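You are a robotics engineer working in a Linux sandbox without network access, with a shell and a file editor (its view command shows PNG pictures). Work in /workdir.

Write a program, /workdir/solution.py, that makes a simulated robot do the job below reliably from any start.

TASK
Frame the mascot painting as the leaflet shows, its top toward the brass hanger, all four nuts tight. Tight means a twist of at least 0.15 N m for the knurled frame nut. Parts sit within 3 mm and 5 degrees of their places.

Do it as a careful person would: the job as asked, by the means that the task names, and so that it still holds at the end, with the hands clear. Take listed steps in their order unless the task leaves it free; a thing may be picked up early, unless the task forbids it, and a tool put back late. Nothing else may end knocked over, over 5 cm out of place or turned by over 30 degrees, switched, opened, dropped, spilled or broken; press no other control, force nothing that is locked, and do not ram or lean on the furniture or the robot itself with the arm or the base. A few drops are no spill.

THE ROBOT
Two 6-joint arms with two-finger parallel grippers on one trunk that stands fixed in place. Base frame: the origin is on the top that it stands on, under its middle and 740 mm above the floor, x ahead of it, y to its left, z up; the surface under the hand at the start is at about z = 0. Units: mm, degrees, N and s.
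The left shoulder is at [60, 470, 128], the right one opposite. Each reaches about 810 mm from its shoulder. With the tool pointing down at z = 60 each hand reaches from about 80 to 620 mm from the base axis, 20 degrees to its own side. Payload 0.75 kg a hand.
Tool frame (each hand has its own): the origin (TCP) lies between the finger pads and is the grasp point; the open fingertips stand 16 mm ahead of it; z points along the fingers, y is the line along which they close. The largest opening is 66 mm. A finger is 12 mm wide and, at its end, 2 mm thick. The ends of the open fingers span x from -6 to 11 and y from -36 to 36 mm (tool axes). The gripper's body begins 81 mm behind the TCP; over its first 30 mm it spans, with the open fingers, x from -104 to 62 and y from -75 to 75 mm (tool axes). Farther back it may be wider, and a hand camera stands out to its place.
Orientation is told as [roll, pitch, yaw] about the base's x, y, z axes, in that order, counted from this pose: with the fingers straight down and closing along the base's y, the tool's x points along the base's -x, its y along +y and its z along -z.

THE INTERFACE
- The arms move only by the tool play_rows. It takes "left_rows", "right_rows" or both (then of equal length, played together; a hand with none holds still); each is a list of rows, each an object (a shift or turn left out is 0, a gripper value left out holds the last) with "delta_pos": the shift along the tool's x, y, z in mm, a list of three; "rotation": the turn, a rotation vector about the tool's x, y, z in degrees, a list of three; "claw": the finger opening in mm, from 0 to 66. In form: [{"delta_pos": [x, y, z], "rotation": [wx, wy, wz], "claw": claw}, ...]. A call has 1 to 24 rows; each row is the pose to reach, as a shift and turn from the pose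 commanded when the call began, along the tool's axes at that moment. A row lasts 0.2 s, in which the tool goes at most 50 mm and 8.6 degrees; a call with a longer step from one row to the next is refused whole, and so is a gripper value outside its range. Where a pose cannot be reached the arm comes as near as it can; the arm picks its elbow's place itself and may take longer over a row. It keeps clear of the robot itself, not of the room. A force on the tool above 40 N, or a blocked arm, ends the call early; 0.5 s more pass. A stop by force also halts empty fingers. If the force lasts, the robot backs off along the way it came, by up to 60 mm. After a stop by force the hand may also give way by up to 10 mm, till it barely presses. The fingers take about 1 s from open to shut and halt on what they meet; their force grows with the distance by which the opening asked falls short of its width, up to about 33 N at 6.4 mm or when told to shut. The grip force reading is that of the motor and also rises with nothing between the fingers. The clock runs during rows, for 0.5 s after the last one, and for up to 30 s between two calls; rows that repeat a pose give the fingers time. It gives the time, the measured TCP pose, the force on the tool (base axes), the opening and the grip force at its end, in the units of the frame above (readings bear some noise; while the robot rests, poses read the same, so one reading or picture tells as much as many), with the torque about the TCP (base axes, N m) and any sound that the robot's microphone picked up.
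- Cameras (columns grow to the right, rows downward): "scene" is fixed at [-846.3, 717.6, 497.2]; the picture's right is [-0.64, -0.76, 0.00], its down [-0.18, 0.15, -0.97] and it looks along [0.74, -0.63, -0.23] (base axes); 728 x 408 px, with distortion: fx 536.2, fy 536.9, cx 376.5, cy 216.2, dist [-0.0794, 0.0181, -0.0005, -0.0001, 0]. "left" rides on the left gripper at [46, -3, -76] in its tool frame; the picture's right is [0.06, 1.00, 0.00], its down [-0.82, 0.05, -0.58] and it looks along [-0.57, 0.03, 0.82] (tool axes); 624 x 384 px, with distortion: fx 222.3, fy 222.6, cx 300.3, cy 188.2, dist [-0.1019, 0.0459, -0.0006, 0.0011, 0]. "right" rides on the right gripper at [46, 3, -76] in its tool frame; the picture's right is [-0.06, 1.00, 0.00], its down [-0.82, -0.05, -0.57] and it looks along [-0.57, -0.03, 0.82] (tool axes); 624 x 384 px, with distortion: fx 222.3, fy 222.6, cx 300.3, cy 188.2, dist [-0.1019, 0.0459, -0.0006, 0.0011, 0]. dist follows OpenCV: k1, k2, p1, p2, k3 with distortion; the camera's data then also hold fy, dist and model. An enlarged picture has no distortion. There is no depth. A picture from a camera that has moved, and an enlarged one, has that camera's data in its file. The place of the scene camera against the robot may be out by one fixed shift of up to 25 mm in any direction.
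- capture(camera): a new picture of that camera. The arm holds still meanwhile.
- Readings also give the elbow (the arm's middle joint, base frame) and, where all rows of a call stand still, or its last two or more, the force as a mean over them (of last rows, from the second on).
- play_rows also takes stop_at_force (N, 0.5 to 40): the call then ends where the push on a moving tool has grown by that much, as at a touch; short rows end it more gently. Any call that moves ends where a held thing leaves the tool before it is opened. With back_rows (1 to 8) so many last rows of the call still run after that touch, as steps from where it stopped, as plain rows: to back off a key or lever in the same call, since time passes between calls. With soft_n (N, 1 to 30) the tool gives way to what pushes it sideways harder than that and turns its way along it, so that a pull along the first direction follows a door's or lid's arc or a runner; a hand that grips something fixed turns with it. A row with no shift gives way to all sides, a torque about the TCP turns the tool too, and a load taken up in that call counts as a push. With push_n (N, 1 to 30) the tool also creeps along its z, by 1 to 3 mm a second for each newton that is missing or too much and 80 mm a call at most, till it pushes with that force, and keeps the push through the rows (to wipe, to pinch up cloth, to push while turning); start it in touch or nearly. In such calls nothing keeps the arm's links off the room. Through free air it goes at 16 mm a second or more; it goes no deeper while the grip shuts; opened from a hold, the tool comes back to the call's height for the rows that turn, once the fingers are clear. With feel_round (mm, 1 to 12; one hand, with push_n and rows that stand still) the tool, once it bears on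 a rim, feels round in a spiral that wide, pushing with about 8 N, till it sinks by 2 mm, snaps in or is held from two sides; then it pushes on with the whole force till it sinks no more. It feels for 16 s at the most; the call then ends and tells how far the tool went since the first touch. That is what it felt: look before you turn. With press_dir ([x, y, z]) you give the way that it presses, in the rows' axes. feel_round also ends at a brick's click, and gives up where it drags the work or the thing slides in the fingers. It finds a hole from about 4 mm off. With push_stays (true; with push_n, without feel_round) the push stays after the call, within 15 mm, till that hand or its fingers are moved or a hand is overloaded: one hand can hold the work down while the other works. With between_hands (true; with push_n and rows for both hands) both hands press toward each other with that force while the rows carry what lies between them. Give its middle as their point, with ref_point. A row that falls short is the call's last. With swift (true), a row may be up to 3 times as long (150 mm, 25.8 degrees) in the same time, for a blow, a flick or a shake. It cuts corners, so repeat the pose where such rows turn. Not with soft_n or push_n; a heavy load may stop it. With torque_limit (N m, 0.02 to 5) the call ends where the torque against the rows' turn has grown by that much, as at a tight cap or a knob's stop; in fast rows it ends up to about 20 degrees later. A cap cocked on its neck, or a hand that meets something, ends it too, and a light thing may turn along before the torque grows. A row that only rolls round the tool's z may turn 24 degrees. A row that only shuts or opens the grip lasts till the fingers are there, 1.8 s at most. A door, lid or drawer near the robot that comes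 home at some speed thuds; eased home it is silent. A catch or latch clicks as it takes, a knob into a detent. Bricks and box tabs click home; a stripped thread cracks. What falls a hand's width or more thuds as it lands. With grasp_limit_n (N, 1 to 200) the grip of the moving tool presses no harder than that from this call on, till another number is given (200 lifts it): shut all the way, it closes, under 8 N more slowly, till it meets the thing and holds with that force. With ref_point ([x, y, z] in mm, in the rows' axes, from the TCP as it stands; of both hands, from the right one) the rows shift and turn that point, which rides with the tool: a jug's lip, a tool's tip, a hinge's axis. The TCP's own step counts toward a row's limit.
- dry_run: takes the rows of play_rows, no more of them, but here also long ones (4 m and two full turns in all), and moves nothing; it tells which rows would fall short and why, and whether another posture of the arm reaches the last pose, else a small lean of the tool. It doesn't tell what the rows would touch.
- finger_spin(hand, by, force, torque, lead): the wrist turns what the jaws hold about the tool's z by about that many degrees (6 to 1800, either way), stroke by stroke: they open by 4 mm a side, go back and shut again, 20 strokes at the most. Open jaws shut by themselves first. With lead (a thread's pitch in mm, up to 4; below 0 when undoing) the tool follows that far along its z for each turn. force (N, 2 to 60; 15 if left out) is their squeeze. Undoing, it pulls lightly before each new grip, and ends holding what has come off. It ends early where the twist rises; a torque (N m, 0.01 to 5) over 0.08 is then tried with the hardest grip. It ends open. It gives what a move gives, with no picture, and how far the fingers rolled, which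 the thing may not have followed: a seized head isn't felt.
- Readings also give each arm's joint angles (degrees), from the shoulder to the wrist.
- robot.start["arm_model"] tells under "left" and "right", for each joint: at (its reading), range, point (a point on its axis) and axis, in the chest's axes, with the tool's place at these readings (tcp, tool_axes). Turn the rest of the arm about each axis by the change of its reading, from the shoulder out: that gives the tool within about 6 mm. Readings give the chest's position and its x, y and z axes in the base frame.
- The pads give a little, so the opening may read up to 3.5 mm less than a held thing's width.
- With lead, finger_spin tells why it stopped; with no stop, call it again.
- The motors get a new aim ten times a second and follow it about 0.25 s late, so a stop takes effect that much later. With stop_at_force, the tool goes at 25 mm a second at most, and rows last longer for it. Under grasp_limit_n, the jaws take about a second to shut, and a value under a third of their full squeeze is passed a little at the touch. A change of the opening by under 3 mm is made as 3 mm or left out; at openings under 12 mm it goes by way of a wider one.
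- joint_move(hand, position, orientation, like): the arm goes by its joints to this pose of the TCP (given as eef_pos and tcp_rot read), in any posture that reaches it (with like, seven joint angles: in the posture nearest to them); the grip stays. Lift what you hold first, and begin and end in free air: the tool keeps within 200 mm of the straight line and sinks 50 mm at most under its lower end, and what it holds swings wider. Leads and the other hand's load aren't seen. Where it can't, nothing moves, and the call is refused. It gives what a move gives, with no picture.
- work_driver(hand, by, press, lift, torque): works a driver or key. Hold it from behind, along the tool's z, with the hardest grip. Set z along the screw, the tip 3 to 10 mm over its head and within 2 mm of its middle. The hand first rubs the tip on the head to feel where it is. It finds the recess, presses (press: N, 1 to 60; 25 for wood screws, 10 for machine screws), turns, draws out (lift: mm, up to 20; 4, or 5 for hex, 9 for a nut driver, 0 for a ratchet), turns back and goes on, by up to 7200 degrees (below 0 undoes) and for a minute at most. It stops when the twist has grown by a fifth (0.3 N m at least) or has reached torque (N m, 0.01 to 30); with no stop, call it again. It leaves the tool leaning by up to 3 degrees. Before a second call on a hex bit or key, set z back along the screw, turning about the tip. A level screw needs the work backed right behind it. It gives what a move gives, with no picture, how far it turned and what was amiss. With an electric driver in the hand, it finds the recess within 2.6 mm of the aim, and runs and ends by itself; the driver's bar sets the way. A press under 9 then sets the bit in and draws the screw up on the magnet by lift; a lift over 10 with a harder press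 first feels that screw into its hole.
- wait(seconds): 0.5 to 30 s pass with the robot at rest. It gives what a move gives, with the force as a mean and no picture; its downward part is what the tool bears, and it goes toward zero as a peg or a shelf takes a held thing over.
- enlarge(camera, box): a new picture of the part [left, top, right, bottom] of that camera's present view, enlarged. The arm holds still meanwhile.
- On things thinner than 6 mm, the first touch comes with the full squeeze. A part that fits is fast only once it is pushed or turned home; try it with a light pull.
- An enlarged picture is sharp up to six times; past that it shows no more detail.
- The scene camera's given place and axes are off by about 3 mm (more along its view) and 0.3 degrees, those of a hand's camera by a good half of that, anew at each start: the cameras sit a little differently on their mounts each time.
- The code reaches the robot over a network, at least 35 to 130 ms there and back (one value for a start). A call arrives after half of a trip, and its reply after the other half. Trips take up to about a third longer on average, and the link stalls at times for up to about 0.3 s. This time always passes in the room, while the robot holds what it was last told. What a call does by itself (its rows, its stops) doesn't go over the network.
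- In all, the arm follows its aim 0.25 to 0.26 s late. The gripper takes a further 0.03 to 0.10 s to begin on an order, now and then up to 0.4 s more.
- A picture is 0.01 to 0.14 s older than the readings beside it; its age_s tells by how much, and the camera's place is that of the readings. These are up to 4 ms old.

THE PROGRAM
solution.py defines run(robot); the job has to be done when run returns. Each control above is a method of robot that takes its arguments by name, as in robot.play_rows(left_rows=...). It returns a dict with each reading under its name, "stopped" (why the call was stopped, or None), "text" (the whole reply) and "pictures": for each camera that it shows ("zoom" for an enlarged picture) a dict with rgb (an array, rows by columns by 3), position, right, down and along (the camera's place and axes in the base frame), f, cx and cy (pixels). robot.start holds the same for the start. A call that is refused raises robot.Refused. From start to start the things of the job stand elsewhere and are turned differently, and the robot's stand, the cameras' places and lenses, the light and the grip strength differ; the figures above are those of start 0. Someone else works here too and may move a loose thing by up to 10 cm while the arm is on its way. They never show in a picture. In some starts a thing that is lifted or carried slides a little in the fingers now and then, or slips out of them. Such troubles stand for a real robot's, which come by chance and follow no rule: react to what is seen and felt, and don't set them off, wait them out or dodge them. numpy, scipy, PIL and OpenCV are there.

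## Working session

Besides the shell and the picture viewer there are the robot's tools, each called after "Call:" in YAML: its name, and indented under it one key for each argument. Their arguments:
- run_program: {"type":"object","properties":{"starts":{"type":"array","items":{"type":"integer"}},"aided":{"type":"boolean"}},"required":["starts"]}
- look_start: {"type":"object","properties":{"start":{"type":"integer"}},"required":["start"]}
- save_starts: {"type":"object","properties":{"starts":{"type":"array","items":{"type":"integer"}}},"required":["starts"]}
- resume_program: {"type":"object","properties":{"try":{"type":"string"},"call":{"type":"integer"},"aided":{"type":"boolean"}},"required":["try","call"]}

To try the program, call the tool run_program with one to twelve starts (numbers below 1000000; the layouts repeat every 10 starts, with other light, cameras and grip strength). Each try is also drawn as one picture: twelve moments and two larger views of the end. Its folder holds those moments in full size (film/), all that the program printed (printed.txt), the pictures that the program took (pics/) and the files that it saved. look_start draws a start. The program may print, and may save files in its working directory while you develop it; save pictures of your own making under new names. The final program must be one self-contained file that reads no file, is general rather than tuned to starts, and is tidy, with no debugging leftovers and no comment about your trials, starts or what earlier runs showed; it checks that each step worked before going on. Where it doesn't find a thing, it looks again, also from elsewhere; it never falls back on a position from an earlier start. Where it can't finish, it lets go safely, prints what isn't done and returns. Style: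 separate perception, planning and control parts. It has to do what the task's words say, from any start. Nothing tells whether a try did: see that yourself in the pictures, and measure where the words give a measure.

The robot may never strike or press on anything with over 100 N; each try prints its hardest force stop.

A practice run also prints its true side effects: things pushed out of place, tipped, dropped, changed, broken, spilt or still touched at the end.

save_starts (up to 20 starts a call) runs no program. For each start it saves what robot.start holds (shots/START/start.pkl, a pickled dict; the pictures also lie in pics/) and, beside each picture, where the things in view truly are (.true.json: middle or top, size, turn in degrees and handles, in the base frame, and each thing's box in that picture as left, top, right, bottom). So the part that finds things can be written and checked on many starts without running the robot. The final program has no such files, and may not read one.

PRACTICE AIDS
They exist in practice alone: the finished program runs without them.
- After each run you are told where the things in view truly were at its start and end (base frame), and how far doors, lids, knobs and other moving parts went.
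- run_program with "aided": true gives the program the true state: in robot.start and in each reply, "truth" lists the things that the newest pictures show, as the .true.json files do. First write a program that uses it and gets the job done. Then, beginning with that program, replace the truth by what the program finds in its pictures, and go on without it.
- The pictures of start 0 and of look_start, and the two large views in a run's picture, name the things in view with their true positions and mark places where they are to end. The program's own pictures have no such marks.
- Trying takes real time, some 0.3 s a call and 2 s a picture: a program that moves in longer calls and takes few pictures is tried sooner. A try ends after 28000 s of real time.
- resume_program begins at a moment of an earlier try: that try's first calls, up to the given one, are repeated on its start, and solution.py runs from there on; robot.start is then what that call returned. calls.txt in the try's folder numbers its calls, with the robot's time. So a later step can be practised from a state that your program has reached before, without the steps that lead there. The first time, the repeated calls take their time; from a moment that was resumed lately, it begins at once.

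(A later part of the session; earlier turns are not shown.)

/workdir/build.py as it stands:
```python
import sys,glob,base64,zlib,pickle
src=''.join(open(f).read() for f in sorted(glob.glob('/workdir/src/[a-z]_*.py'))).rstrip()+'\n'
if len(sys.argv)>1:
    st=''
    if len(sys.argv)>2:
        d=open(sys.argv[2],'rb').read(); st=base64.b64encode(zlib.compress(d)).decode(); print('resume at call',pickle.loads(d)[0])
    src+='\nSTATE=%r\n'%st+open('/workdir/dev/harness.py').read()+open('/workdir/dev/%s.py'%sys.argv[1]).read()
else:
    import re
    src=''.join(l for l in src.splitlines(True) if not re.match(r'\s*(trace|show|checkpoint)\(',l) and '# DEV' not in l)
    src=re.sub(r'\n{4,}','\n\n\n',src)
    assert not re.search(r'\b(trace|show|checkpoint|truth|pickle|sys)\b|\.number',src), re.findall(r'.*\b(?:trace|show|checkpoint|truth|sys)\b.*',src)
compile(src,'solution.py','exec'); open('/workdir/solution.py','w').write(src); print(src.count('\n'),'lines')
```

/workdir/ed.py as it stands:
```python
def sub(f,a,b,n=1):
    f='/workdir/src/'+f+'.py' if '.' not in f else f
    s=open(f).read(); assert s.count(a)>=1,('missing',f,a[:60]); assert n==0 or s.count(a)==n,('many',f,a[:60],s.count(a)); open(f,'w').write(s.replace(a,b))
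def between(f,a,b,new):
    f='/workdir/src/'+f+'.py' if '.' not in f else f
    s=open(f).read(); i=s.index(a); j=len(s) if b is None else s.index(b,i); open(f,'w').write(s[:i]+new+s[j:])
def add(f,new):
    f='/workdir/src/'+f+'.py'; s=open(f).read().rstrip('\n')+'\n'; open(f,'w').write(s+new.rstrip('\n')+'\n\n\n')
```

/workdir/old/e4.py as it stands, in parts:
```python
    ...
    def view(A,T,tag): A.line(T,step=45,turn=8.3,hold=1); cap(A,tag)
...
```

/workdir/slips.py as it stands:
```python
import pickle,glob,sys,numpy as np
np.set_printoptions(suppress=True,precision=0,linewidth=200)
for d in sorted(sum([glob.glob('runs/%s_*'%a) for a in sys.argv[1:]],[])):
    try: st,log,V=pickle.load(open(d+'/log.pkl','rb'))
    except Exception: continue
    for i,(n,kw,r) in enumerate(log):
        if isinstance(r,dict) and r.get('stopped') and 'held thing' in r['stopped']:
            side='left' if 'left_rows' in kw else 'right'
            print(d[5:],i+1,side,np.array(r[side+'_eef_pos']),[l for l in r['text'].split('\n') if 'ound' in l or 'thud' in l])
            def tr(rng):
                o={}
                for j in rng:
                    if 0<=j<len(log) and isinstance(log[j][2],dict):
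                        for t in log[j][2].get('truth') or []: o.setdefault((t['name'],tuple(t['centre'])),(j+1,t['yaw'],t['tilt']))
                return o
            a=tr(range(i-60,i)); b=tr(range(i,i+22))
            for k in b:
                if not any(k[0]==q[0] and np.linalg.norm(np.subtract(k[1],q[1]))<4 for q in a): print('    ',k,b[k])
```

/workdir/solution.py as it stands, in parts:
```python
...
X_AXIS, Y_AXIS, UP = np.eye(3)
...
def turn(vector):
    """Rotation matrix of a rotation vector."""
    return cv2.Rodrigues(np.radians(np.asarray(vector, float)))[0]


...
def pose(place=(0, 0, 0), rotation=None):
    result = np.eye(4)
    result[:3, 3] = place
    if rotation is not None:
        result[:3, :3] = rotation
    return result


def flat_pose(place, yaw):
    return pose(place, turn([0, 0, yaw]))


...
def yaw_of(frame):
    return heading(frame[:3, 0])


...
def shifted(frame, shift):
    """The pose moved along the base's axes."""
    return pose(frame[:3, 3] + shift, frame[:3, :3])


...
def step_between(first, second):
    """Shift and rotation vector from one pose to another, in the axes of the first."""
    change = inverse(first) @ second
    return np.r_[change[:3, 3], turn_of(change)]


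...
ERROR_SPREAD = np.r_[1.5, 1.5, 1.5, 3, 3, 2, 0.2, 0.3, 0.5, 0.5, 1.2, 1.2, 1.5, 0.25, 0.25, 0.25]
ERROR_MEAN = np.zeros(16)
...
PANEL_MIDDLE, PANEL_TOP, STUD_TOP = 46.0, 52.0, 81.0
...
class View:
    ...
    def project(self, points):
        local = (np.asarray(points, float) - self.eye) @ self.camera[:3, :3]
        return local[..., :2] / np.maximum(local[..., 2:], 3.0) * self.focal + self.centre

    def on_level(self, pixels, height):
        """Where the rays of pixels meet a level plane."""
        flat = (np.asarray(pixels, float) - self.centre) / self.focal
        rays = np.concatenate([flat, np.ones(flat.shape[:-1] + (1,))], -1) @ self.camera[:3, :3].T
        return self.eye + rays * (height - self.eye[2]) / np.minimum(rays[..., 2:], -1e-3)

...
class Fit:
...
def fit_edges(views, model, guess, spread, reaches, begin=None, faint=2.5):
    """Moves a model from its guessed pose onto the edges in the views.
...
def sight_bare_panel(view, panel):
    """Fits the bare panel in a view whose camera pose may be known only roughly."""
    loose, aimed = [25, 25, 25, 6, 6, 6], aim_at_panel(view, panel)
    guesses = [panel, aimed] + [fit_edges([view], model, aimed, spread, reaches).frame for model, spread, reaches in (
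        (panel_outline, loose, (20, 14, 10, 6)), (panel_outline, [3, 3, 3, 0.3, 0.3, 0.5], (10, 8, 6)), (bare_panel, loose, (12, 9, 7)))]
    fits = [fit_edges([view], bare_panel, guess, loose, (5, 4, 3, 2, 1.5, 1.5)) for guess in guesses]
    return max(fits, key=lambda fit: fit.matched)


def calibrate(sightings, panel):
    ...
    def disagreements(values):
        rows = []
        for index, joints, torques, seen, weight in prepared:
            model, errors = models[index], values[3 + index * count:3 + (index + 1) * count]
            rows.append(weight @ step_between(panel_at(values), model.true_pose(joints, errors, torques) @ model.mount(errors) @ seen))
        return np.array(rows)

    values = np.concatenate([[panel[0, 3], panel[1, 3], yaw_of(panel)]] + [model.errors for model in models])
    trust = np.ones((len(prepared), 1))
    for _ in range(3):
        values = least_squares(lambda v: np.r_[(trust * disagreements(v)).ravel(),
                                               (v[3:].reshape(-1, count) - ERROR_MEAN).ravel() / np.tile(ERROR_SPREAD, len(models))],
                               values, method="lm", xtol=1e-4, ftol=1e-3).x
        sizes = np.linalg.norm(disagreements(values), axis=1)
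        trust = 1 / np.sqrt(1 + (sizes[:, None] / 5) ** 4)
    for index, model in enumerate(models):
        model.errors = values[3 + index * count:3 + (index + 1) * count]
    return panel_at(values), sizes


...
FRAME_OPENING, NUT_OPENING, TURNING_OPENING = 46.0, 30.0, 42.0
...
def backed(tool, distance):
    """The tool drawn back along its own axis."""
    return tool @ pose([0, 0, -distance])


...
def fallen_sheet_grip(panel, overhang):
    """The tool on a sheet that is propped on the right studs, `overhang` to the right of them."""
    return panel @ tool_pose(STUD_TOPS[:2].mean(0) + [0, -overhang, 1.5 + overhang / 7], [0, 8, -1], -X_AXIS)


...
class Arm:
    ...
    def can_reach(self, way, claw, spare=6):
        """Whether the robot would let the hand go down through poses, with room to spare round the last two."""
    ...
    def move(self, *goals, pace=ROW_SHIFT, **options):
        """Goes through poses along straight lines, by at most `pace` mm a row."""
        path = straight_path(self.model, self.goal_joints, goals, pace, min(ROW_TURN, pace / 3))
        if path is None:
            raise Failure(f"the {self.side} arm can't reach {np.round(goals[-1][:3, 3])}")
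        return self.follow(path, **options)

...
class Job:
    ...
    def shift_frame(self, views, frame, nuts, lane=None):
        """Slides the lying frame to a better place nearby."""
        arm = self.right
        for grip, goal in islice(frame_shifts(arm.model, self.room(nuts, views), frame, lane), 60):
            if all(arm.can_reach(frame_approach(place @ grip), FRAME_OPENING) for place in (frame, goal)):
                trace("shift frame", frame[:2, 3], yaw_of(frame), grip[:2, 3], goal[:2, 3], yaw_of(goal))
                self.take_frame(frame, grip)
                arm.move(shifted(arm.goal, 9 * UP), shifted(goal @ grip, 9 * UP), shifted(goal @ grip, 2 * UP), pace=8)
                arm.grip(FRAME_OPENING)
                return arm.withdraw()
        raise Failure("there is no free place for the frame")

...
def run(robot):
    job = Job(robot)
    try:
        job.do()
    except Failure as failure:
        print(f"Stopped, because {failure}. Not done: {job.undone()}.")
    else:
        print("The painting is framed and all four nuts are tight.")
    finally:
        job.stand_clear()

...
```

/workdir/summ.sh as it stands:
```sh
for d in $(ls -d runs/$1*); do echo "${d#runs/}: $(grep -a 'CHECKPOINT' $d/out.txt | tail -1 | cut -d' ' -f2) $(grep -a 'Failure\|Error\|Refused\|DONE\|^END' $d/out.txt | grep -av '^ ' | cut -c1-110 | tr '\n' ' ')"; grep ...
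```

Call:
run_program:
  starts: [177,173,161]
  aided: true

```text
start 177: the program ran to its end; ended at 1647 s after 1028 calls; force stops 0; side effects: none; picture: runs/072_start177/film.png
truly, at the start (base frame, mm): mascot painting middle [160.0, 207.0, 86.0], turned 31.0 degrees; cream window mount middle [111.0, 290.0, 86.0], turned 31.0 degrees; clear acrylic pane middle [136.0, 248.0, 86.0], turned 31.0 degrees; red picture frame middle [206.0, -265.0, 6.0], turned -93.0 degrees; knurled frame nut middle [34.0, -114.0, 7.0], turned -63.0 degrees; knurled frame nut middle [80.0, -226.0, 7.0], turned -93.0 degrees; knurled frame nut middle [87.0, -295.0, 7.0], turned -60.0 degrees; knurled frame nut middle [-8.0, -341.0, 7.0], turned -111.0 degrees; leaflet middle [435.0, -65.0, 133.0], turned -84.0 degrees; frame back panel middle [174.0, -50.0, 61.0], turned -90.0 degrees; slotted sheet stand middle [136.0, 247.0, 13.0], turned -59.0 degrees
truly, at the end (base frame, mm): mascot painting middle [161.0, -51.0, 53.0], turned -91.0 degrees; cream window mount middle [161.0, -51.0, 56.0], turned -91.0 degrees; clear acrylic pane middle [161.0, -51.0, 59.0], turned -91.0 degrees; red picture frame middle [160.0, -49.0, 66.0], turned -90.0 degrees; knurled frame nut middle [95.0, 36.0, 79.0], turned 82.0 degrees; knurled frame nut middle [94.0, -136.0, 79.0], turned 140.0 degrees; knurled frame nut middle [226.0, -136.0, 79.0], turned 127.0 degrees; knurled frame nut middle [227.0, 36.0, 79.0], turned -67.0 degrees; slotted sheet stand middle [136.0, 248.0, 13.0], turned -59.0 degrees; frame back panel middle [175.0, -50.0, 61.0], turned -90.0 degrees; leaflet middle [435.0, -65.0, 133.0], turned -84.0 degrees

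start 173: the program ran to its end; ended at 1492 s after 882 calls; force stops 0; side effects: none; picture: runs/072_start173/film.png
truly, at the start (base frame, mm): mascot painting middle [212.0, 262.0, 86.0], turned 25.0 degrees; cream window mount middle [171.0, 349.0, 86.0], turned 25.0 degrees; clear acrylic pane middle [191.0, 306.0, 86.0], turned 25.0 degrees; red picture frame middle [189.0, -243.0, 6.0], turned -87.0 degrees; knurled frame nut middle [71.0, -100.0, 7.0], turned -61.0 degrees; knurled frame nut middle [40.0, -156.0, 7.0], turned -55.0 degrees; knurled frame nut middle [7.0, -242.0, 7.0], turned -106.0 degrees; knurled frame nut middle [63.0, -269.0, 7.0], turned -107.0 degrees; slotted sheet stand middle [192.0, 304.0, 13.0], turned -65.0 degrees; frame back panel middle [174.0, 50.0, 61.0], turned -90.0 degrees; leaflet middle [480.0, 4.0, 133.0], turned -83.0 degrees
truly, at the end (base frame, mm): mascot painting middle [159.0, 49.0, 53.0], turned -90.0 degrees; cream window mount middle [159.0, 49.0, 56.0], turned -90.0 degrees; clear acrylic pane middle [159.0, 49.0, 59.0], turned -90.0 degrees; red picture frame middle [160.0, 50.0, 66.0], turned -90.0 degrees; knurled frame nut middle [94.0, 135.0, 79.0], turned 61.0 degrees; knurled frame nut middle [225.0, -37.0, 79.0], turned 156.0 degrees; knurled frame nut middle [226.0, 135.0, 79.0], turned 61.0 degrees; knurled frame nut middle [93.0, -37.0, 79.0], turned -4.0 degrees; slotted sheet stand middle [191.0, 305.0, 13.0], turned -65.0 degrees; frame back panel middle [174.0, 49.0, 61.0], turned -90.0 degrees

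start 161: the program ran to its end; ended at 1490 s after 979 calls; force stops 0; side effects: none; picture: runs/072_start161/film.png
truly, at the start (base frame, mm): mascot painting middle [158.0, 199.0, 86.0], turned 6.0 degrees; cream window mount middle [148.0, 294.0, 86.0], turned 6.0 degrees; clear acrylic pane middle [153.0, 246.0, 86.0], turned 6.0 degrees; red picture frame middle [226.0, -225.0, 6.0], turned -84.0 degrees; knurled frame nut middle [82.0, -130.0, 7.0], turned -73.0 degrees; knurled frame nut middle [-6.0, -217.0, 7.0], turned -60.0 degrees; knurled frame nut middle [17.0, -325.0, 7.0], turned -55.0 degrees; frame back panel middle [174.0, 50.0, 61.0], turned -90.0 degrees; leaflet middle [466.0, -65.0, 133.0], turned -81.0 degrees; slotted sheet stand middle [153.0, 245.0, 13.0], turned -84.0 degrees
truly, at the end (base frame, mm): mascot painting middle [161.0, 49.0, 53.0], turned -90.0 degrees; cream window mount middle [161.0, 49.0, 56.0], turned -90.0 degrees; clear acrylic pane middle [162.0, 49.0, 59.0], turned -90.0 degrees; red picture frame middle [161.0, 50.0, 66.0], turned -90.0 degrees; knurled frame nut middle [228.0, 136.0, 79.0], turned -11.0 degrees; knurled frame nut middle [95.0, -36.0, 79.0], turned 40.0 degrees; knurled frame nut middle [227.0, -36.0, 79.0], turned 148.0 degrees; knurled frame nut middle [96.0, 136.0, 79.0], turned -132.0 degrees; slotted sheet stand middle [153.0, 246.0, 13.0], turned -84.0 degrees; frame back panel middle [175.0, 50.0, 61.0], turned -90.0 degrees
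```

```bash
cd /workdir && sh summ.sh 072 | cut -c1-150; python3 slips.py 072 | cut -c1-120
```

```text
072_start161: tight4 DONE END t 1490.0 calls 979 views 216 cpu 78 
072_start173: tight4 DONE END t 1491.5 calls 882 views 208 cpu 73 
      1 fasten the nut isn't where it should be
072_start177: tight4 DONE END t 1647.4 calls 1028 views 224 cpu 70 
      1 fasten the nut isn't where it should be
      1 fasten the right arm was stopped: out of reach
```

```bash
cd /workdir && grep -B5 -A7 "^STOP.*out of reach" runs/072_start177/out.txt | cut -c1-210; python3 build.py && python3 lint.py; awk 'length>135 {print FILENAME": "FNR": "length}' solution.py
```

```text
on stack [3] [] [[95.0, 34.0, 79.0]]
resting 0.72 1.0 1.09 1.05 [  -3.   -346.      9.85] [-0.23  0.7   0.68]
pick right [  -3.11 -346.1     6.52] [0. 0. 1.] -50.0 0.0 0.0
nut 121 [  -3.11 -346.1     6.52] [  -5.18 -345.37    9.24]
nut 122 [  -5.18 -345.37    6.52] [  -5.27 -345.23    8.37]
STOP [  -6.6  -342.99   37.93] None ["right hand out of reach, approached as far as the arm can: row 3 (row 3: the arm would meet the robot's body; short by 4.0 mm and 0.0 degrees)"]
RETRY fasten the right arm was stopped: out of reach
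locate 124 0.83 0.88 [-0.22 -0.95  0.55] [-0.12  2.35 -0.05  0.44  0.19 -0.53] [175.07 -53.01] [([174.0, -52.0, 61.0], -91.0)]
locate 126 0.86 0.72 [-0.63 -0.17 -0.02] [ 0.24 -1.26  0.94 -0.01  0.31  0.12] [174.77 -54.61] [([174.0, -52.0, 61.0], -91.0)]
on stack [3] [] [[95.0, 34.0, 79.0]]
resting 0.75 1.0 0.94 0.92 [ 160.   -342.5     9.85] [-0.08  0.73  0.68]
pick right [ 160.02 -341.45    6.52] [-0.  0.  1.] -140.0 0.0 0.0
nut 131 [ 160.02 -341.45    6.52] [ 158.95 -340.64    8.13]
2361 lines
undefined set()
long lines [(1823, 144), (1971, 141), (2140, 144)]
solution.py: 162: 140
solution.py: 701: 137
solution.py: 1064: 136
solution.py: 1823: 144
solution.py: 1971: 141
solution.py: 2140: 144
```

```bash
cd /workdir && for n in 162 701 1064 1823 1971 2140; do sed -n ${n}p solution.py; done; echo; grep -n "^ *#" solution.py | grep -v "=====" | cut -c1-150; sed -n 136,175p solution.py
```

```text
        self.lens = {"matrix": np.array([[picture["f"], 0, picture["cx"]], [0, picture.get("fy", picture["f"]), picture["cy"]], [0, 0, 1]]),
        (panel_outline, loose, (20, 14, 10, 6)), (panel_outline, [3, 3, 3, 0.3, 0.3, 0.5], (10, 8, 6)), (bare_panel, loose, (12, 9, 7)))]
    nuts = [pose(place, turn(yaw * UP) @ turn(tilt * Y_AXIS)) for tilt, yaw in [(0, 0), (180, 0), *product((47, 90), range(0, 360, 6))]]
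                self.panel = flat_pose(view.on_level(view.project(middle), self.stack_level) * [1, 1, 0] + PANEL_MIDDLE * UP, yaw_of(fit.frame))
        arm.move(shifted(arm.goal, 25 * UP), shifted(fallen_sheet_grip(self.panel, 95), 30 * UP), fallen_sheet_grip(self.panel, 90), pace=15)
                if all(np.abs(step_between(tried, way[-1])).max() > 8 for tried in self.tried_grips) and arm.can_reach(way, NUT_OPENING, spare):

18:# Geometry
136:# Arm model
140:# Spread of what calibration finds: joint offsets, give of joints 2 to 5 under weight
141:# (degrees per N m) and the camera's shift and turn on its mount.
241:# The parts
243:# A part's frame has its origin in its middle, x toward its top, y to its left, z out of its face.
314:# Perception: pictures and model fitting
318:# Convex pieces of one finger in the tool frame, y counted from its pad, with some room to spare.
660:# Perception: the things of the job
715:        # Play in the joints, as it shows at the panel, is added to each sighting's own uncertainty.
1040:    # An end that doesn't face up mirrors the ground, so it need not look like brass.
1115:# Planning
1121:# Grips, as the tool's pose in the part's frame.
1129:# Height of the tool while it turns a nut: the fingertips stay just off the frame.
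1131:# Where a nut is set down on the pane, in the panel's frame.
1133:# Where the tool stands, counted from a stud's top, so that its camera sees the stud past a held nut.
1135:# From where the left camera watches a layer go onto the studs, counted from the table under the panel.
1136:# The pane is watched from farther left, so that its edge shows against the mount.
1138:# Pose of a sheet while it goes from the left hand to the right one.
1140:# Poses, counted from the table under the panel, from which the hands look at it for calibration.
1446:# Control: one arm
1451:# How far each joint lags before friction lets it go; the signs keep a shake of all joints small at the tool.
1697:# Control: the job
1729:        # Crosswise, beginning where the mast leaves the least room.
1759:    # ---- what is where ----------------------------------------------------------------
1835:    # ---- room for the hand ------------------------------------------------------------
1903:    # ---- the sheets -------------------------------------------------------------------
1997:    # ---- onto the studs ---------------------------------------------------------------
2050:    # ---- the frame --------------------------------------------------------------------
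2064:        # On a leaning frame, the lower fingertip has to stay off the ground.
2111:    # ---- the nuts ---------------------------------------------------------------------
2304:            # Going back by whole sixths of a turn, the pads meet the knurl as they left it.
2306:            # Near its seat the nut needs the middle of the pads; before that, the last joint alone can spin it.
2325:            # Where the torque stays just short of the proof, the whole stack has begun to turn on its riser.
# Arm model
# ======================================================================================

JOINTS = [0, 1, 3, 4, 5, 6]
# Spread of what calibration finds: joint offsets, give of joints 2 to 5 under weight
# (degrees per N m) and the camera's shift and turn on its mount.
ERROR_SPREAD = np.r_[1.5, 1.5, 1.5, 3, 3, 2, 0.2, 0.3, 0.5, 0.5, 1.2, 1.2, 1.5, 0.25, 0.25, 0.25]
ERROR_MEAN = np.zeros(16)
JOINT_PLAY = np.array([0.06, 0.04, 0.04, 0.1, 0.1, 0.1])


class ArmModel:
    """Kinematics of one arm: as its motors read it, and as calibration says that it truly is."""

    def __init__(self, start, side):
        model = start["arm_model"][side]
        chest = pose(start["chest position"], Rotation.from_matrix(np.transpose(start["chest axes"])).as_matrix())
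        axes = Rotation.from_matrix(np.transpose(model["tool_axes"])).as_matrix()
        self.rest = np.array(model["at"])[JOINTS]
        self.limits = np.array(model["range"])[JOINTS]
        self.points = carry(chest, np.array(model["point"])[JOINTS])
        self.axes = unit(np.array(model["axis"])[JOINTS]) @ chest[:3, :3].T
        self.tool = chest @ pose(model["tcp"], axes)
        self.clockwise = np.sign(self.axes[5] @ self.tool[:3, 2])
        picture = start["pictures"][side]
        self.read_mount = inverse(self.tool) @ camera_pose(picture)
        self.lens = {"matrix": np.array([[picture["f"], 0, picture["cx"]], [0, picture.get("fy", picture["f"]), picture["cy"]], [0, 0, 1]]),
                     "dist": np.array(picture.get("dist", np.zeros(5)), float), "size": np.array(picture["rgb"].shape[1::-1])}
        self.errors = np.zeros(len(ERROR_SPREAD))

    def chain(self, joints):
        """The tool's pose, and a point on each joint's axis with the axis' direction."""
        frame, points, axes = np.eye(4), np.empty((6, 3)), np.empty((6, 3))
        for i in range(6):
            points[i] = frame[:3, :3] @ self.points[i] + frame[:3, 3]
            axes[i] = frame[:3, :3] @ self.axes[i]
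            rotation = turn(self.axes[i] * (joints[i] - self.rest[i]))
            frame = frame @ pose(self.points[i] - rotation @ self.points[i], rotation)
        return frame @ self.tool, points, axes
```

```bash
cd /workdir && grep -n "ERROR_MEAN" src/*.py | cut -c1-80; python3 - <<'E'
from ed import *
sub('b_kinematics','ERROR_MEAN = np.zeros(16)\n','')
sub('e_find','''        values = least_squares(lambda v: np.r_[(trust * disagreements(v)).ravel(),
                                               (v[3:].reshape(-1, count) - ERROR_MEAN).ravel() / np.tile(ERROR_SPREAD, len(models))],
''','''        values = least_squares(lambda v: np.r_[(trust * disagreements(v)).ravel(), v[3:] / np.tile(ERROR_SPREAD, len(models))],
''')
sub('b_kinematics','''        self.lens = {"matrix": np.array([[picture["f"], 0, picture["cx"]], [0, picture.get("fy", picture["f"]), picture["cy"]], [0, 0, 1]]),
''','''        fx, fy = picture["f"], picture.get("fy", picture["f"])
        self.lens = {"matrix": np.array([[fx, 0, picture["cx"]], [0, fy, picture["cy"]], [0, 0, 1]]),
''')
sub('e_find','''    guesses = [panel, aimed] + [fit_edges([view], model, aimed, spread, reaches).frame for model, spread, reaches in (
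        (panel_outline, loose, (20, 14, 10, 6)), (panel_outline, [3, 3, 3, 0.3, 0.3, 0.5], (10, 8, 6)), (bare_panel, loose, (12, 9, 7)))]
''','''    ways = [(panel_outline, loose, (20, 14, 10, 6)), (panel_outline, [3, 3, 3, 0.3, 0.3, 0.5], (10, 8, 6)),
            (bare_panel, loose, (12, 9, 7))]
    guesses = [panel, aimed] + [fit_edges([view], model, aimed, spread, reaches).frame for model, spread, reaches in ways]
''')
sub('e_find','''    nuts = [pose(place, turn(yaw * UP) @ turn(tilt * Y_AXIS)) for tilt, yaw in [(0, 0), (180, 0), *product((47, 90), range(0, 360, 6))]]
''','''    stances = [(0, 0), (180, 0), *product((47, 90), range(0, 360, 6))]
    nuts = [pose(place, turn(yaw * UP) @ turn(tilt * Y_AXIS)) for tilt, yaw in stances]
''')
sub('i_job','''                self.panel = flat_pose(view.on_level(view.project(middle), self.stack_level) * [1, 1, 0] + PANEL_MIDDLE * UP, yaw_of(fit.frame))
''','''                middle = view.on_level(view.project(middle), self.stack_level)
                self.panel = flat_pose(np.r_[middle[:2], PANEL_MIDDLE], yaw_of(fit.frame))
''')
sub('i_job','''        arm = self.right
        arm.move(shifted(arm.goal, 25 * UP), shifted(fallen_sheet_grip(self.panel, 95), 30 * UP), fallen_sheet_grip(self.panel, 90), pace=15)
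''','''        arm, beside = self.right, fallen_sheet_grip(self.panel, 90)
        arm.move(shifted(arm.goal, 25 * UP), shifted(backed(beside, 5), 30 * UP), beside, pace=15)
''')
sub('i_job','''                if all(np.abs(step_between(tried, way[-1])).max() > 8 for tried in self.tried_grips) and arm.can_reach(way, NUT_OPENING, spare):
''','''                untried = all(np.abs(step_between(tried, way[-1])).max() > 8 for tried in self.tried_grips)
                if untried and arm.can_reach(way, NUT_OPENING, spare):
''')
sub('j_run','except Failure as failure:','except (Failure, ValueError, cv2.error) as failure:')
E
rm -rf src_072; cp -r src src_072; python3 build.py && python3 lint.py; cp solution.py final_073.py
```

```text
src/b_kinematics.py:9:ERROR_MEAN = np.zeros(16)
src/e_find.py:79:                                               (v[3:].reshape(-
2364 lines
undefined set()
long lines []
```

Call:
run_program:
  starts: [182,183,184,185,186,187,188,189,190,191]

```text
start 182: the program ran to its end; ended at 156 s after 113 calls; force stops 0; side effects: none; picture: runs/073_start182/film.png
truly, at the start (base frame, mm): mascot painting middle [177.0, 158.0, 86.0], turned 13.0 degrees; cream window mount middle [155.0, 252.0, 86.0], turned 13.0 degrees; clear acrylic pane middle [166.0, 205.0, 86.0], turned 13.0 degrees; red picture frame middle [195.0, -246.0, 6.0], turned -82.0 degrees; knurled frame nut middle [-4.0, -157.0, 7.0], turned -123.0 degrees; knurled frame nut middle [62.0, -271.0, 7.0], turned -107.0 degrees; knurled frame nut middle [-3.0, -218.0, 7.0], turned -82.0 degrees; knurled frame nut middle [74.0, -351.0, 7.0], turned -85.0 degrees; leaflet middle [468.0, -86.0, 133.0], turned -101.0 degrees; frame back panel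 middle [174.0, -50.0, 61.0], turned -90.0 degrees; slotted sheet stand middle [166.0, 203.0, 13.0], turned -77.0 degrees
truly, at the end (base frame, mm): mascot painting middle [169.0, 184.0, 99.0], turned 13.0 degrees; cream window mount middle [155.0, 252.0, 86.0], turned 13.0 degrees; clear acrylic pane middle [165.0, 208.0, 86.0], turned 13.0 degrees; red picture frame middle [262.0, -342.0, 6.0], turned -79.0 degrees; knurled frame nut middle [-4.0, -157.0, 7.0], turned -123.0 degrees; knurled frame nut middle [62.0, -271.0, 7.0], turned -107.0 degrees; knurled frame nut middle [-3.0, -218.0, 7.0], turned -82.0 degrees; knurled frame nut middle [74.0, -351.0, 7.0], turned -85.0 degrees; slotted sheet stand middle [166.0, 206.0, 13.0], turned -77.0 degrees; frame back panel middle [174.0, -50.0, 61.0], turned -90.0 degrees; leaflet middle [468.0, -86.0, 133.0], turned -101.0 degrees
Stopped, because the stand isn't where it was. Not done: the painting isn't on the studs, the mount isn't on the studs, the pane isn't on the studs, the frame isn't on the studs, 4 of the nuts aren't tight.

start 183: the program ran to its end; ended at 1423 s after 895 calls; force stops 0; side effects: none; picture: runs/073_start183/film.png
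truly, at the start (base frame, mm): mascot painting middle [212.0, 262.0, 86.0], turned 25.0 degrees; cream window mount middle [171.0, 349.0, 86.0], turned 25.0 degrees; clear acrylic pane middle [191.0, 306.0, 86.0], turned 25.0 degrees; red picture frame middle [189.0, -243.0, 6.0], turned -87.0 degrees; knurled frame nut middle [71.0, -100.0, 7.0], turned -61.0 degrees; knurled frame nut middle [40.0, -156.0, 7.0], turned -55.0 degrees; knurled frame nut middle [7.0, -242.0, 7.0], turned -106.0 degrees; knurled frame nut middle [63.0, -269.0, 7.0], turned -107.0 degrees; slotted sheet stand middle [192.0, 304.0, 13.0], turned -65.0 degrees; leaflet middle [480.0, 4.0, 133.0], turned -83.0 degrees; frame back panel middle [174.0, 50.0, 61.0], turned -90.0 degrees
truly, at the end (base frame, mm): mascot painting middle [161.0, 49.0, 53.0], turned -90.0 degrees; cream window mount middle [161.0, 49.0, 56.0], turned -90.0 degrees; clear acrylic pane middle [162.0, 49.0, 59.0], turned -90.0 degrees; red picture frame middle [161.0, 50.0, 66.0], turned -90.0 degrees; knurled frame nut middle [95.0, -36.0, 79.0], turned -2.0 degrees; knurled frame nut middle [96.0, 136.0, 79.0], turned 85.0 degrees; knurled frame nut middle [228.0, 136.0, 79.0], turned 58.0 degrees; knurled frame nut middle [227.0, -36.0, 79.0], turned 109.0 degrees; slotted sheet stand middle [191.0, 307.0, 13.0], turned -65.0 degrees; frame back panel middle [175.0, 50.0, 61.0], turned -90.0 degrees
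The painting is framed and all four nuts are tight.

start 184: the program ran to its end; ended at 1507 s after 903 calls; force stops 0; side effects: none; picture: runs/073_start184/film.png
truly, at the start (base frame, mm): mascot painting middle [177.0, 211.0, 86.0], turned -9.0 degrees; cream window mount middle [193.0, 306.0, 86.0], turned -9.0 degrees; clear acrylic pane middle [185.0, 258.0, 86.0], turned -9.0 degrees; red picture frame middle [215.0, -186.0, 6.0], turned -70.0 degrees; knurled frame nut middle [56.0, -112.0, 7.0], turned -102.0 degrees; knurled frame nut middle [76.0, -179.0, 7.0], turned -96.0 degrees; knurled frame nut middle [-2.0, -222.0, 7.0], turned -123.0 degrees; knurled frame nut middle [133.0, -340.0, 7.0], turned -87.0 degrees; frame back panel middle [174.0, 50.0, 61.0], turned -90.0 degrees; leaflet middle [452.0, 186.0, 133.0], turned -76.0 degrees; slotted sheet stand middle [185.0, 257.0, 13.0], turned -99.0 degrees
truly, at the end (base frame, mm): mascot painting middle [160.0, 50.0, 53.0], turned -90.0 degrees; cream window mount middle [160.0, 50.0, 56.0], turned -90.0 degrees; clear acrylic pane middle [160.0, 50.0, 59.0], turned -90.0 degrees; red picture frame middle [160.0, 50.0, 66.0], turned -90.0 degrees; knurled frame nut middle [94.0, -37.0, 79.0], turned 2.0 degrees; knurled frame nut middle [94.0, 135.0, 79.0], turned 42.0 degrees; knurled frame nut middle [226.0, -36.0, 79.0], turned 107.0 degrees; knurled frame nut middle [226.0, 136.0, 79.0], turned 31.0 degrees; slotted sheet stand middle [185.0, 259.0, 13.0], turned -99.0 degrees; frame back panel middle [174.0, 50.0, 61.0], turned -90.0 degrees; leaflet middle [452.0, 186.0, 133.0], turned -76.0 degrees
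The painting is framed and all four nuts are tight.

start 185: the program ran to its end; ended at 1537 s after 935 calls; force stops 0; side effects: none; picture: runs/073_start185/film.png
truly, at the start (base frame, mm): mascot painting middle [230.0, 214.0, 86.0], turned 17.0 degrees; cream window mount middle [202.0, 306.0, 86.0], turned 17.0 degrees; clear acrylic pane middle [216.0, 260.0, 86.0], turned 17.0 degrees; red picture frame middle [214.0, -181.0, 6.0], turned -77.0 degrees; knurled frame nut middle [-31.0, -121.0, 7.0], turned -102.0 degrees; knurled frame nut middle [19.0, -174.0, 7.0], turned -125.0 degrees; knurled frame nut middle [45.0, -287.0, 7.0], turned -55.0 degrees; slotted sheet stand middle [217.0, 258.0, 13.0], turned -73.0 degrees; leaflet middle [475.0, 42.0, 133.0], turned -96.0 degrees; frame back panel middle [174.0, 50.0, 61.0], turned -90.0 degrees
truly, at the end (base frame, mm): mascot painting middle [160.0, 48.0, 53.0], turned -90.0 degrees; cream window mount middle [159.0, 48.0, 56.0], turned -90.0 degrees; clear acrylic pane middle [159.0, 48.0, 59.0], turned -90.0 degrees; red picture frame middle [160.0, 50.0, 66.0], turned -90.0 degrees; knurled frame nut middle [94.0, -37.0, 79.0], turned 6.0 degrees; knurled frame nut middle [226.0, 135.0, 79.0], turned 76.0 degrees; knurled frame nut middle [94.0, 135.0, 79.0], turned 49.0 degrees; knurled frame nut middle [226.0, -37.0, 79.0], turned 170.0 degrees; slotted sheet stand middle [216.0, 261.0, 13.0], turned -73.0 degrees; frame back panel middle [174.0, 49.0, 61.0], turned -90.0 degrees
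The painting is framed and all four nuts are tight.

start 186: the program ran to its end; ended at 1697 s after 968 calls; force stops 0; side effects: none; picture: runs/073_start186/film.png
truly, at the start (base frame, mm): mascot painting middle [107.0, 195.0, 86.0], turned -30.0 degrees; cream window mount middle [155.0, 278.0, 86.0], turned -30.0 degrees; clear acrylic pane middle [131.0, 236.0, 86.0], turned -30.0 degrees; red picture frame middle [270.0, -335.0, 6.0], turned -97.0 degrees; knurled frame nut middle [67.0, -172.0, 7.0], turned -116.0 degrees; knurled frame nut middle [130.0, -314.0, 7.0], turned -96.0 degrees; knurled frame nut middle [137.0, -374.0, 7.0], turned -61.0 degrees; leaflet middle [403.0, 65.0, 133.0], turned -86.0 degrees; frame back panel middle [174.0, -50.0, 61.0], turned -90.0 degrees; slotted sheet stand middle [130.0, 235.0, 13.0], turned -120.0 degrees
truly, at the end (base frame, mm): mascot painting middle [160.0, -51.0, 53.0], turned -90.0 degrees; cream window mount middle [160.0, -51.0, 56.0], turned -90.0 degrees; clear acrylic pane middle [160.0, -51.0, 59.0], turned -90.0 degrees; red picture frame middle [159.0, -49.0, 66.0], turned -90.0 degrees; knurled frame nut middle [94.0, 36.0, 79.0], turned 84.0 degrees; knurled frame nut middle [226.0, 36.0, 79.0], turned 178.0 degrees; knurled frame nut middle [94.0, -136.0, 79.0], turned 113.0 degrees; knurled frame nut middle [226.0, -136.0, 79.0], turned 23.0 degrees; slotted sheet stand middle [131.0, 237.0, 13.0], turned -120.0 degrees; frame back panel middle [174.0, -50.0, 61.0], turned -90.0 degrees; leaflet middle [403.0, 65.0, 133.0], turned -86.0 degrees
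The painting is framed and all four nuts are tight.

start 187: the program ran to its end; ended at 1572 s after 936 calls; force stops 0; side effects: none; picture: runs/073_start187/film.png
truly, at the start (base frame, mm): mascot painting middle [160.0, 207.0, 86.0], turned 31.0 degrees; cream window mount middle [111.0, 290.0, 86.0], turned 31.0 degrees; clear acrylic pane middle [135.0, 248.0, 86.0], turned 31.0 degrees; red picture frame middle [206.0, -265.0, 6.0], turned -93.0 degrees; knurled frame nut middle [34.0, -114.0, 7.0], turned -63.0 degrees; knurled frame nut middle [80.0, -226.0, 7.0], turned -93.0 degrees; knurled frame nut middle [87.0, -294.0, 7.0], turned -60.0 degrees; knurled frame nut middle [-8.0, -341.0, 7.0], turned -111.0 degrees; leaflet middle [435.0, -65.0, 133.0], turned -84.0 degrees; frame back panel middle [174.0, -50.0, 61.0], turned -90.0 degrees; slotted sheet stand middle [136.0, 247.0, 13.0], turned -59.0 degrees
truly, at the end (base frame, mm): mascot painting middle [161.0, -52.0, 53.0], turned -90.0 degrees; cream window mount middle [161.0, -52.0, 56.0], turned -90.0 degrees; clear acrylic pane middle [161.0, -52.0, 59.0], turned -90.0 degrees; red picture frame middle [161.0, -50.0, 66.0], turned -90.0 degrees; knurled frame nut middle [227.0, -137.0, 79.0], turned 156.0 degrees; knurled frame nut middle [95.0, -136.0, 79.0], turned 124.0 degrees; knurled frame nut middle [96.0, 36.0, 79.0], turned 83.0 degrees; knurled frame nut middle [228.0, 35.0, 79.0], turned -66.0 degrees; slotted sheet stand middle [135.0, 250.0, 13.0], turned -59.0 degrees; frame back panel middle [176.0, -51.0, 61.0], turned -90.0 degrees; leaflet middle [435.0, -65.0, 133.0], turned -84.0 degrees
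The painting is framed and all four nuts are tight.

start 188: the program ran to its end; ended at 1716 s after 1077 calls; force stops 0; side effects: none; picture: runs/073_start188/film.png
truly, at the start (base frame, mm): mascot painting middle [129.0, 222.0, 86.0], turned 5.0 degrees; cream window mount middle [121.0, 318.0, 86.0], turned 5.0 degrees; clear acrylic pane middle [125.0, 270.0, 86.0], turned 5.0 degrees; red picture frame middle [205.0, -176.0, 6.0], turned -87.0 degrees; knurled frame nut middle [76.0, -33.0, 7.0], turned -95.0 degrees; knurled frame nut middle [28.0, -83.0, 7.0], turned -82.0 degrees; knurled frame nut middle [13.0, -257.0, 7.0], turned -64.0 degrees; knurled frame nut middle [-7.0, -307.0, 7.0], turned -80.0 degrees; slotted sheet stand middle [125.0, 268.0, 13.0], turned -85.0 degrees; frame back panel middle [174.0, 50.0, 61.0], turned -90.0 degrees
truly, at the end (base frame, mm): mascot painting middle [159.0, 49.0, 53.0], turned -90.0 degrees; cream window mount middle [159.0, 49.0, 56.0], turned -90.0 degrees; clear acrylic pane middle [159.0, 49.0, 59.0], turned -90.0 degrees; red picture frame middle [159.0, 50.0, 66.0], turned -90.0 degrees; knurled frame nut middle [93.0, 135.0, 79.0], turned -41.0 degrees; knurled frame nut middle [93.0, -37.0, 79.0], turned 1.0 degrees; knurled frame nut middle [225.0, 136.0, 79.0], turned 124.0 degrees; knurled frame nut middle [225.0, -36.0, 79.0], turned 180.0 degrees; slotted sheet stand middle [125.0, 269.0, 13.0], turned -85.0 degrees; frame back panel middle [173.0, 49.0, 61.0], turned -90.0 degrees
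The painting is framed and all four nuts are tight.

start 189: the program ran to its end; ended at 1485 s after 886 calls; force stops 0; side effects: none; picture: runs/073_start189/film.png
truly, at the start (base frame, mm): mascot painting middle [189.0, 135.0, 86.0], turned -19.0 degrees; cream window mount middle [221.0, 226.0, 86.0], turned -19.0 degrees; clear acrylic pane middle [205.0, 180.0, 86.0], turned -19.0 degrees; red picture frame middle [193.0, -262.0, 6.0], turned -73.0 degrees; knurled frame nut middle [-20.0, -219.0, 7.0], turned -76.0 degrees; knurled frame nut middle [-6.0, -345.0, 7.0], turned -96.0 degrees; knurled frame nut middle [45.0, -305.0, 7.0], turned -74.0 degrees; frame back panel middle [174.0, -50.0, 61.0], turned -90.0 degrees; leaflet middle [494.0, -48.0, 133.0], turned -92.0 degrees; slotted sheet stand middle [204.0, 179.0, 13.0], turned -109.0 degrees
truly, at the end (base frame, mm): mascot painting middle [159.0, -51.0, 53.0], turned -90.0 degrees; cream window mount middle [159.0, -51.0, 56.0], turned -90.0 degrees; clear acrylic pane middle [159.0, -51.0, 59.0], turned -90.0 degrees; red picture frame middle [160.0, -50.0, 66.0], turned -90.0 degrees; knurled frame nut middle [93.0, 37.0, 79.0], turned 70.0 degrees; knurled frame nut middle [225.0, 37.0, 79.0], turned 159.0 degrees; knurled frame nut middle [93.0, -135.0, 79.0], turned 6.0 degrees; knurled frame nut middle [225.0, -135.0, 79.0], turned 68.0 degrees; slotted sheet stand middle [204.0, 179.0, 13.0], turned -109.0 degrees; frame back panel middle [173.0, -49.0, 61.0], turned -90.0 degrees
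The painting is framed and all four nuts are tight.

start 190: the program ran to its end; ended at 1892 s after 1161 calls; force stops 0; side effects: none; picture: runs/073_start190/film.png
truly, at the start (base frame, mm): mascot painting middle [204.0, 187.0, 86.0], turned -6.0 degrees; cream window mount middle [214.0, 283.0, 86.0], turned -6.0 degrees; clear acrylic pane middle [209.0, 235.0, 86.0], turned -6.0 degrees; red picture frame middle [196.0, -274.0, 6.0], turned -99.0 degrees; knurled frame nut middle [46.0, -143.0, 7.0], turned -96.0 degrees; knurled frame nut middle [39.0, -243.0, 7.0], turned -65.0 degrees; knurled frame nut middle [43.0, -319.0, 7.0], turned -82.0 degrees; knurled frame nut middle [-24.0, -274.0, 7.0], turned -81.0 degrees; leaflet middle [425.0, -130.0, 133.0], turned -85.0 degrees; frame back panel middle [174.0, -50.0, 61.0], turned -90.0 degrees; slotted sheet stand middle [209.0, 233.0, 13.0], turned -96.0 degrees
truly, at the end (base frame, mm): mascot painting middle [160.0, -50.0, 53.0], turned -90.0 degrees; cream window mount middle [160.0, -50.0, 56.0], turned -90.0 degrees; clear acrylic pane middle [160.0, -50.0, 59.0], turned -90.0 degrees; red picture frame middle [160.0, -50.0, 66.0], turned -90.0 degrees; knurled frame nut middle [94.0, 37.0, 79.0], turned 58.0 degrees; knurled frame nut middle [94.0, -135.0, 79.0], turned 166.0 degrees; knurled frame nut middle [226.0, -135.0, 79.0], turned 84.0 degrees; knurled frame nut middle [226.0, 37.0, 79.0], turned 144.0 degrees; slotted sheet stand middle [209.0, 235.0, 13.0], turned -96.0 degrees; frame back panel middle [174.0, -49.0, 61.0], turned -90.0 degrees; leaflet middle [425.0, -130.0, 133.0], turned -85.0 degrees
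The painting is framed and all four nuts are tight.

start 191: the program ran to its end; ended at 1596 s after 1005 calls; force stops 0; side effects: none; picture: runs/073_start191/film.png
truly, at the start (base frame, mm): mascot painting middle [158.0, 199.0, 86.0], turned 6.0 degrees; cream window mount middle [148.0, 294.0, 86.0], turned 6.0 degrees; clear acrylic pane middle [153.0, 246.0, 86.0], turned 6.0 degrees; red picture frame middle [226.0, -225.0, 6.0], turned -84.0 degrees; knurled frame nut middle [50.0, -55.0, 7.0], turned -91.0 degrees; knurled frame nut middle [82.0, -130.0, 7.0], turned -73.0 degrees; knurled frame nut middle [-6.0, -217.0, 7.0], turned -60.0 degrees; knurled frame nut middle [17.0, -325.0, 7.0], turned -55.0 degrees; slotted sheet stand middle [153.0, 245.0, 13.0], turned -84.0 degrees; frame back panel middle [174.0, 50.0, 61.0], turned -90.0 degrees; leaflet middle [466.0, -65.0, 133.0], turned -81.0 degrees
truly, at the end (base frame, mm): mascot painting middle [160.0, 49.0, 53.0], turned -90.0 degrees; cream window mount middle [160.0, 49.0, 56.0], turned -90.0 degrees; clear acrylic pane middle [160.0, 49.0, 59.0], turned -90.0 degrees; red picture frame middle [160.0, 51.0, 66.0], turned -90.0 degrees; knurled frame nut middle [226.0, 136.0, 79.0], turned -15.0 degrees; knurled frame nut middle [93.0, -36.0, 79.0], turned 39.0 degrees; knurled frame nut middle [94.0, 136.0, 79.0], turned 92.0 degrees; knurled frame nut middle [225.0, -36.0, 79.0], turned 13.0 degrees; slotted sheet stand middle [153.0, 247.0, 13.0], turned -84.0 degrees; frame back panel middle [174.0, 50.0, 61.0], turned -90.0 degrees
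The painting is framed and all four nuts are tight.
```

```bash
cd /workdir && cmp solution.py final_073.py && echo same && ls runs/073_start182 runs/073_start182/pics runs/073_start182/film && cat runs/073_start182/printed.txt && tail -40 runs/073_start182/calls.txt | cut -c1-200
```

```text
same
runs/073_start182:
calls.txt
film
film.png
pics
printed.txt
solution.py

runs/073_start182/film:
00_0s.png
01_15s.png
02_30s.png
03_43s.png
04_53s.png
05_64s.png
06_83s.png
07_96s.png
08_111s.png
09_125s.png
10_140s.png
11_156s.png

runs/073_start182/pics:
000_left.json
000_left.png
000_right.json
000_right.png
000_scene.json
000_scene.png
004_left.json
004_left.png
007_right.json
007_right.png
008_right.json
008_right.png
010_right.json
010_right.png
013_right.json
013_right.png
017_right.json
017_right.png
021_right.json
021_right.png
024_right.json
024_right.png
028_right.json
028_right.png
031_right.json
031_right.png
035_right.json
035_right.png
040_left.json
040_left.png
044_left.json
044_left.png
048_left.json
048_left.png
051_left.json
051_left.png
056_left.json
056_left.png
061_right.json
061_right.png
065_left.json
065_left.png
066_zoom.json
066_zoom.png
070_right.json
070_right.png
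072_right.json
072_right.png
074_right.json
074_right.png
079_right.json
079_right.png
083_right.json
083_right.png
092_right.json
092_right.png
094_right.json
094_right.png
096_right.json
096_right.png
099_left.json
099_left.png
101_left.json
101_left.png
104_left.json
104_left.png
115_left.json
115_left.png
117_left.json
117_left.png
121_left.json
121_left.png
123_left.json
123_left.png
126_left.json
126_left.png
129_left.json
129_left.png
132_left.json
132_left.png
134_left.json
134_left.png
Stopped, because the stand isn't where it was. Not done: the painting isn't on the studs, the mount isn't on the studs, the pane isn't on the studs, the frame isn't on the studs, 4 of the nuts aren't tight.
74 110.8 s play_rows
75 110.9 s capture
76 113.7 s play_rows
77 113.7 s capture
78 115.5 s play_rows
79 115.5 s capture
80 117.0 s play_rows
81 117.0 s capture
82 119.0 s play_rows
83 119.0 s capture
84 120.4 s play_rows
85 122.8 s play_rows
86 122.8 s capture
87 125.4 s play_rows
88 126.5 s play_rows
89 129.1 s play_rows
90 131.3 s play_rows
91 132.1 s joint_move
92 133.2 s play_rows
93 135.0 s play_rows
94 136.4 s play_rows
95 136.4 s capture
96 138.6 s play_rows
97 138.6 s capture
98 140.4 s play_rows
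99 141.8 s play_rows
100 141.9 s capture
101 143.8 s play_rows
102 143.9 s capture
103 145.7 s play_rows
104 146.8 s play_rows
105 146.9 s capture
106 148.8 s play_rows
107 148.9 s capture
108 150.8 s play_rows
109 152.2 s play_rows
110 152.2 s capture
111 154.3 s play_rows
112 154.4 s capture
113 156.2 s play_rows
```

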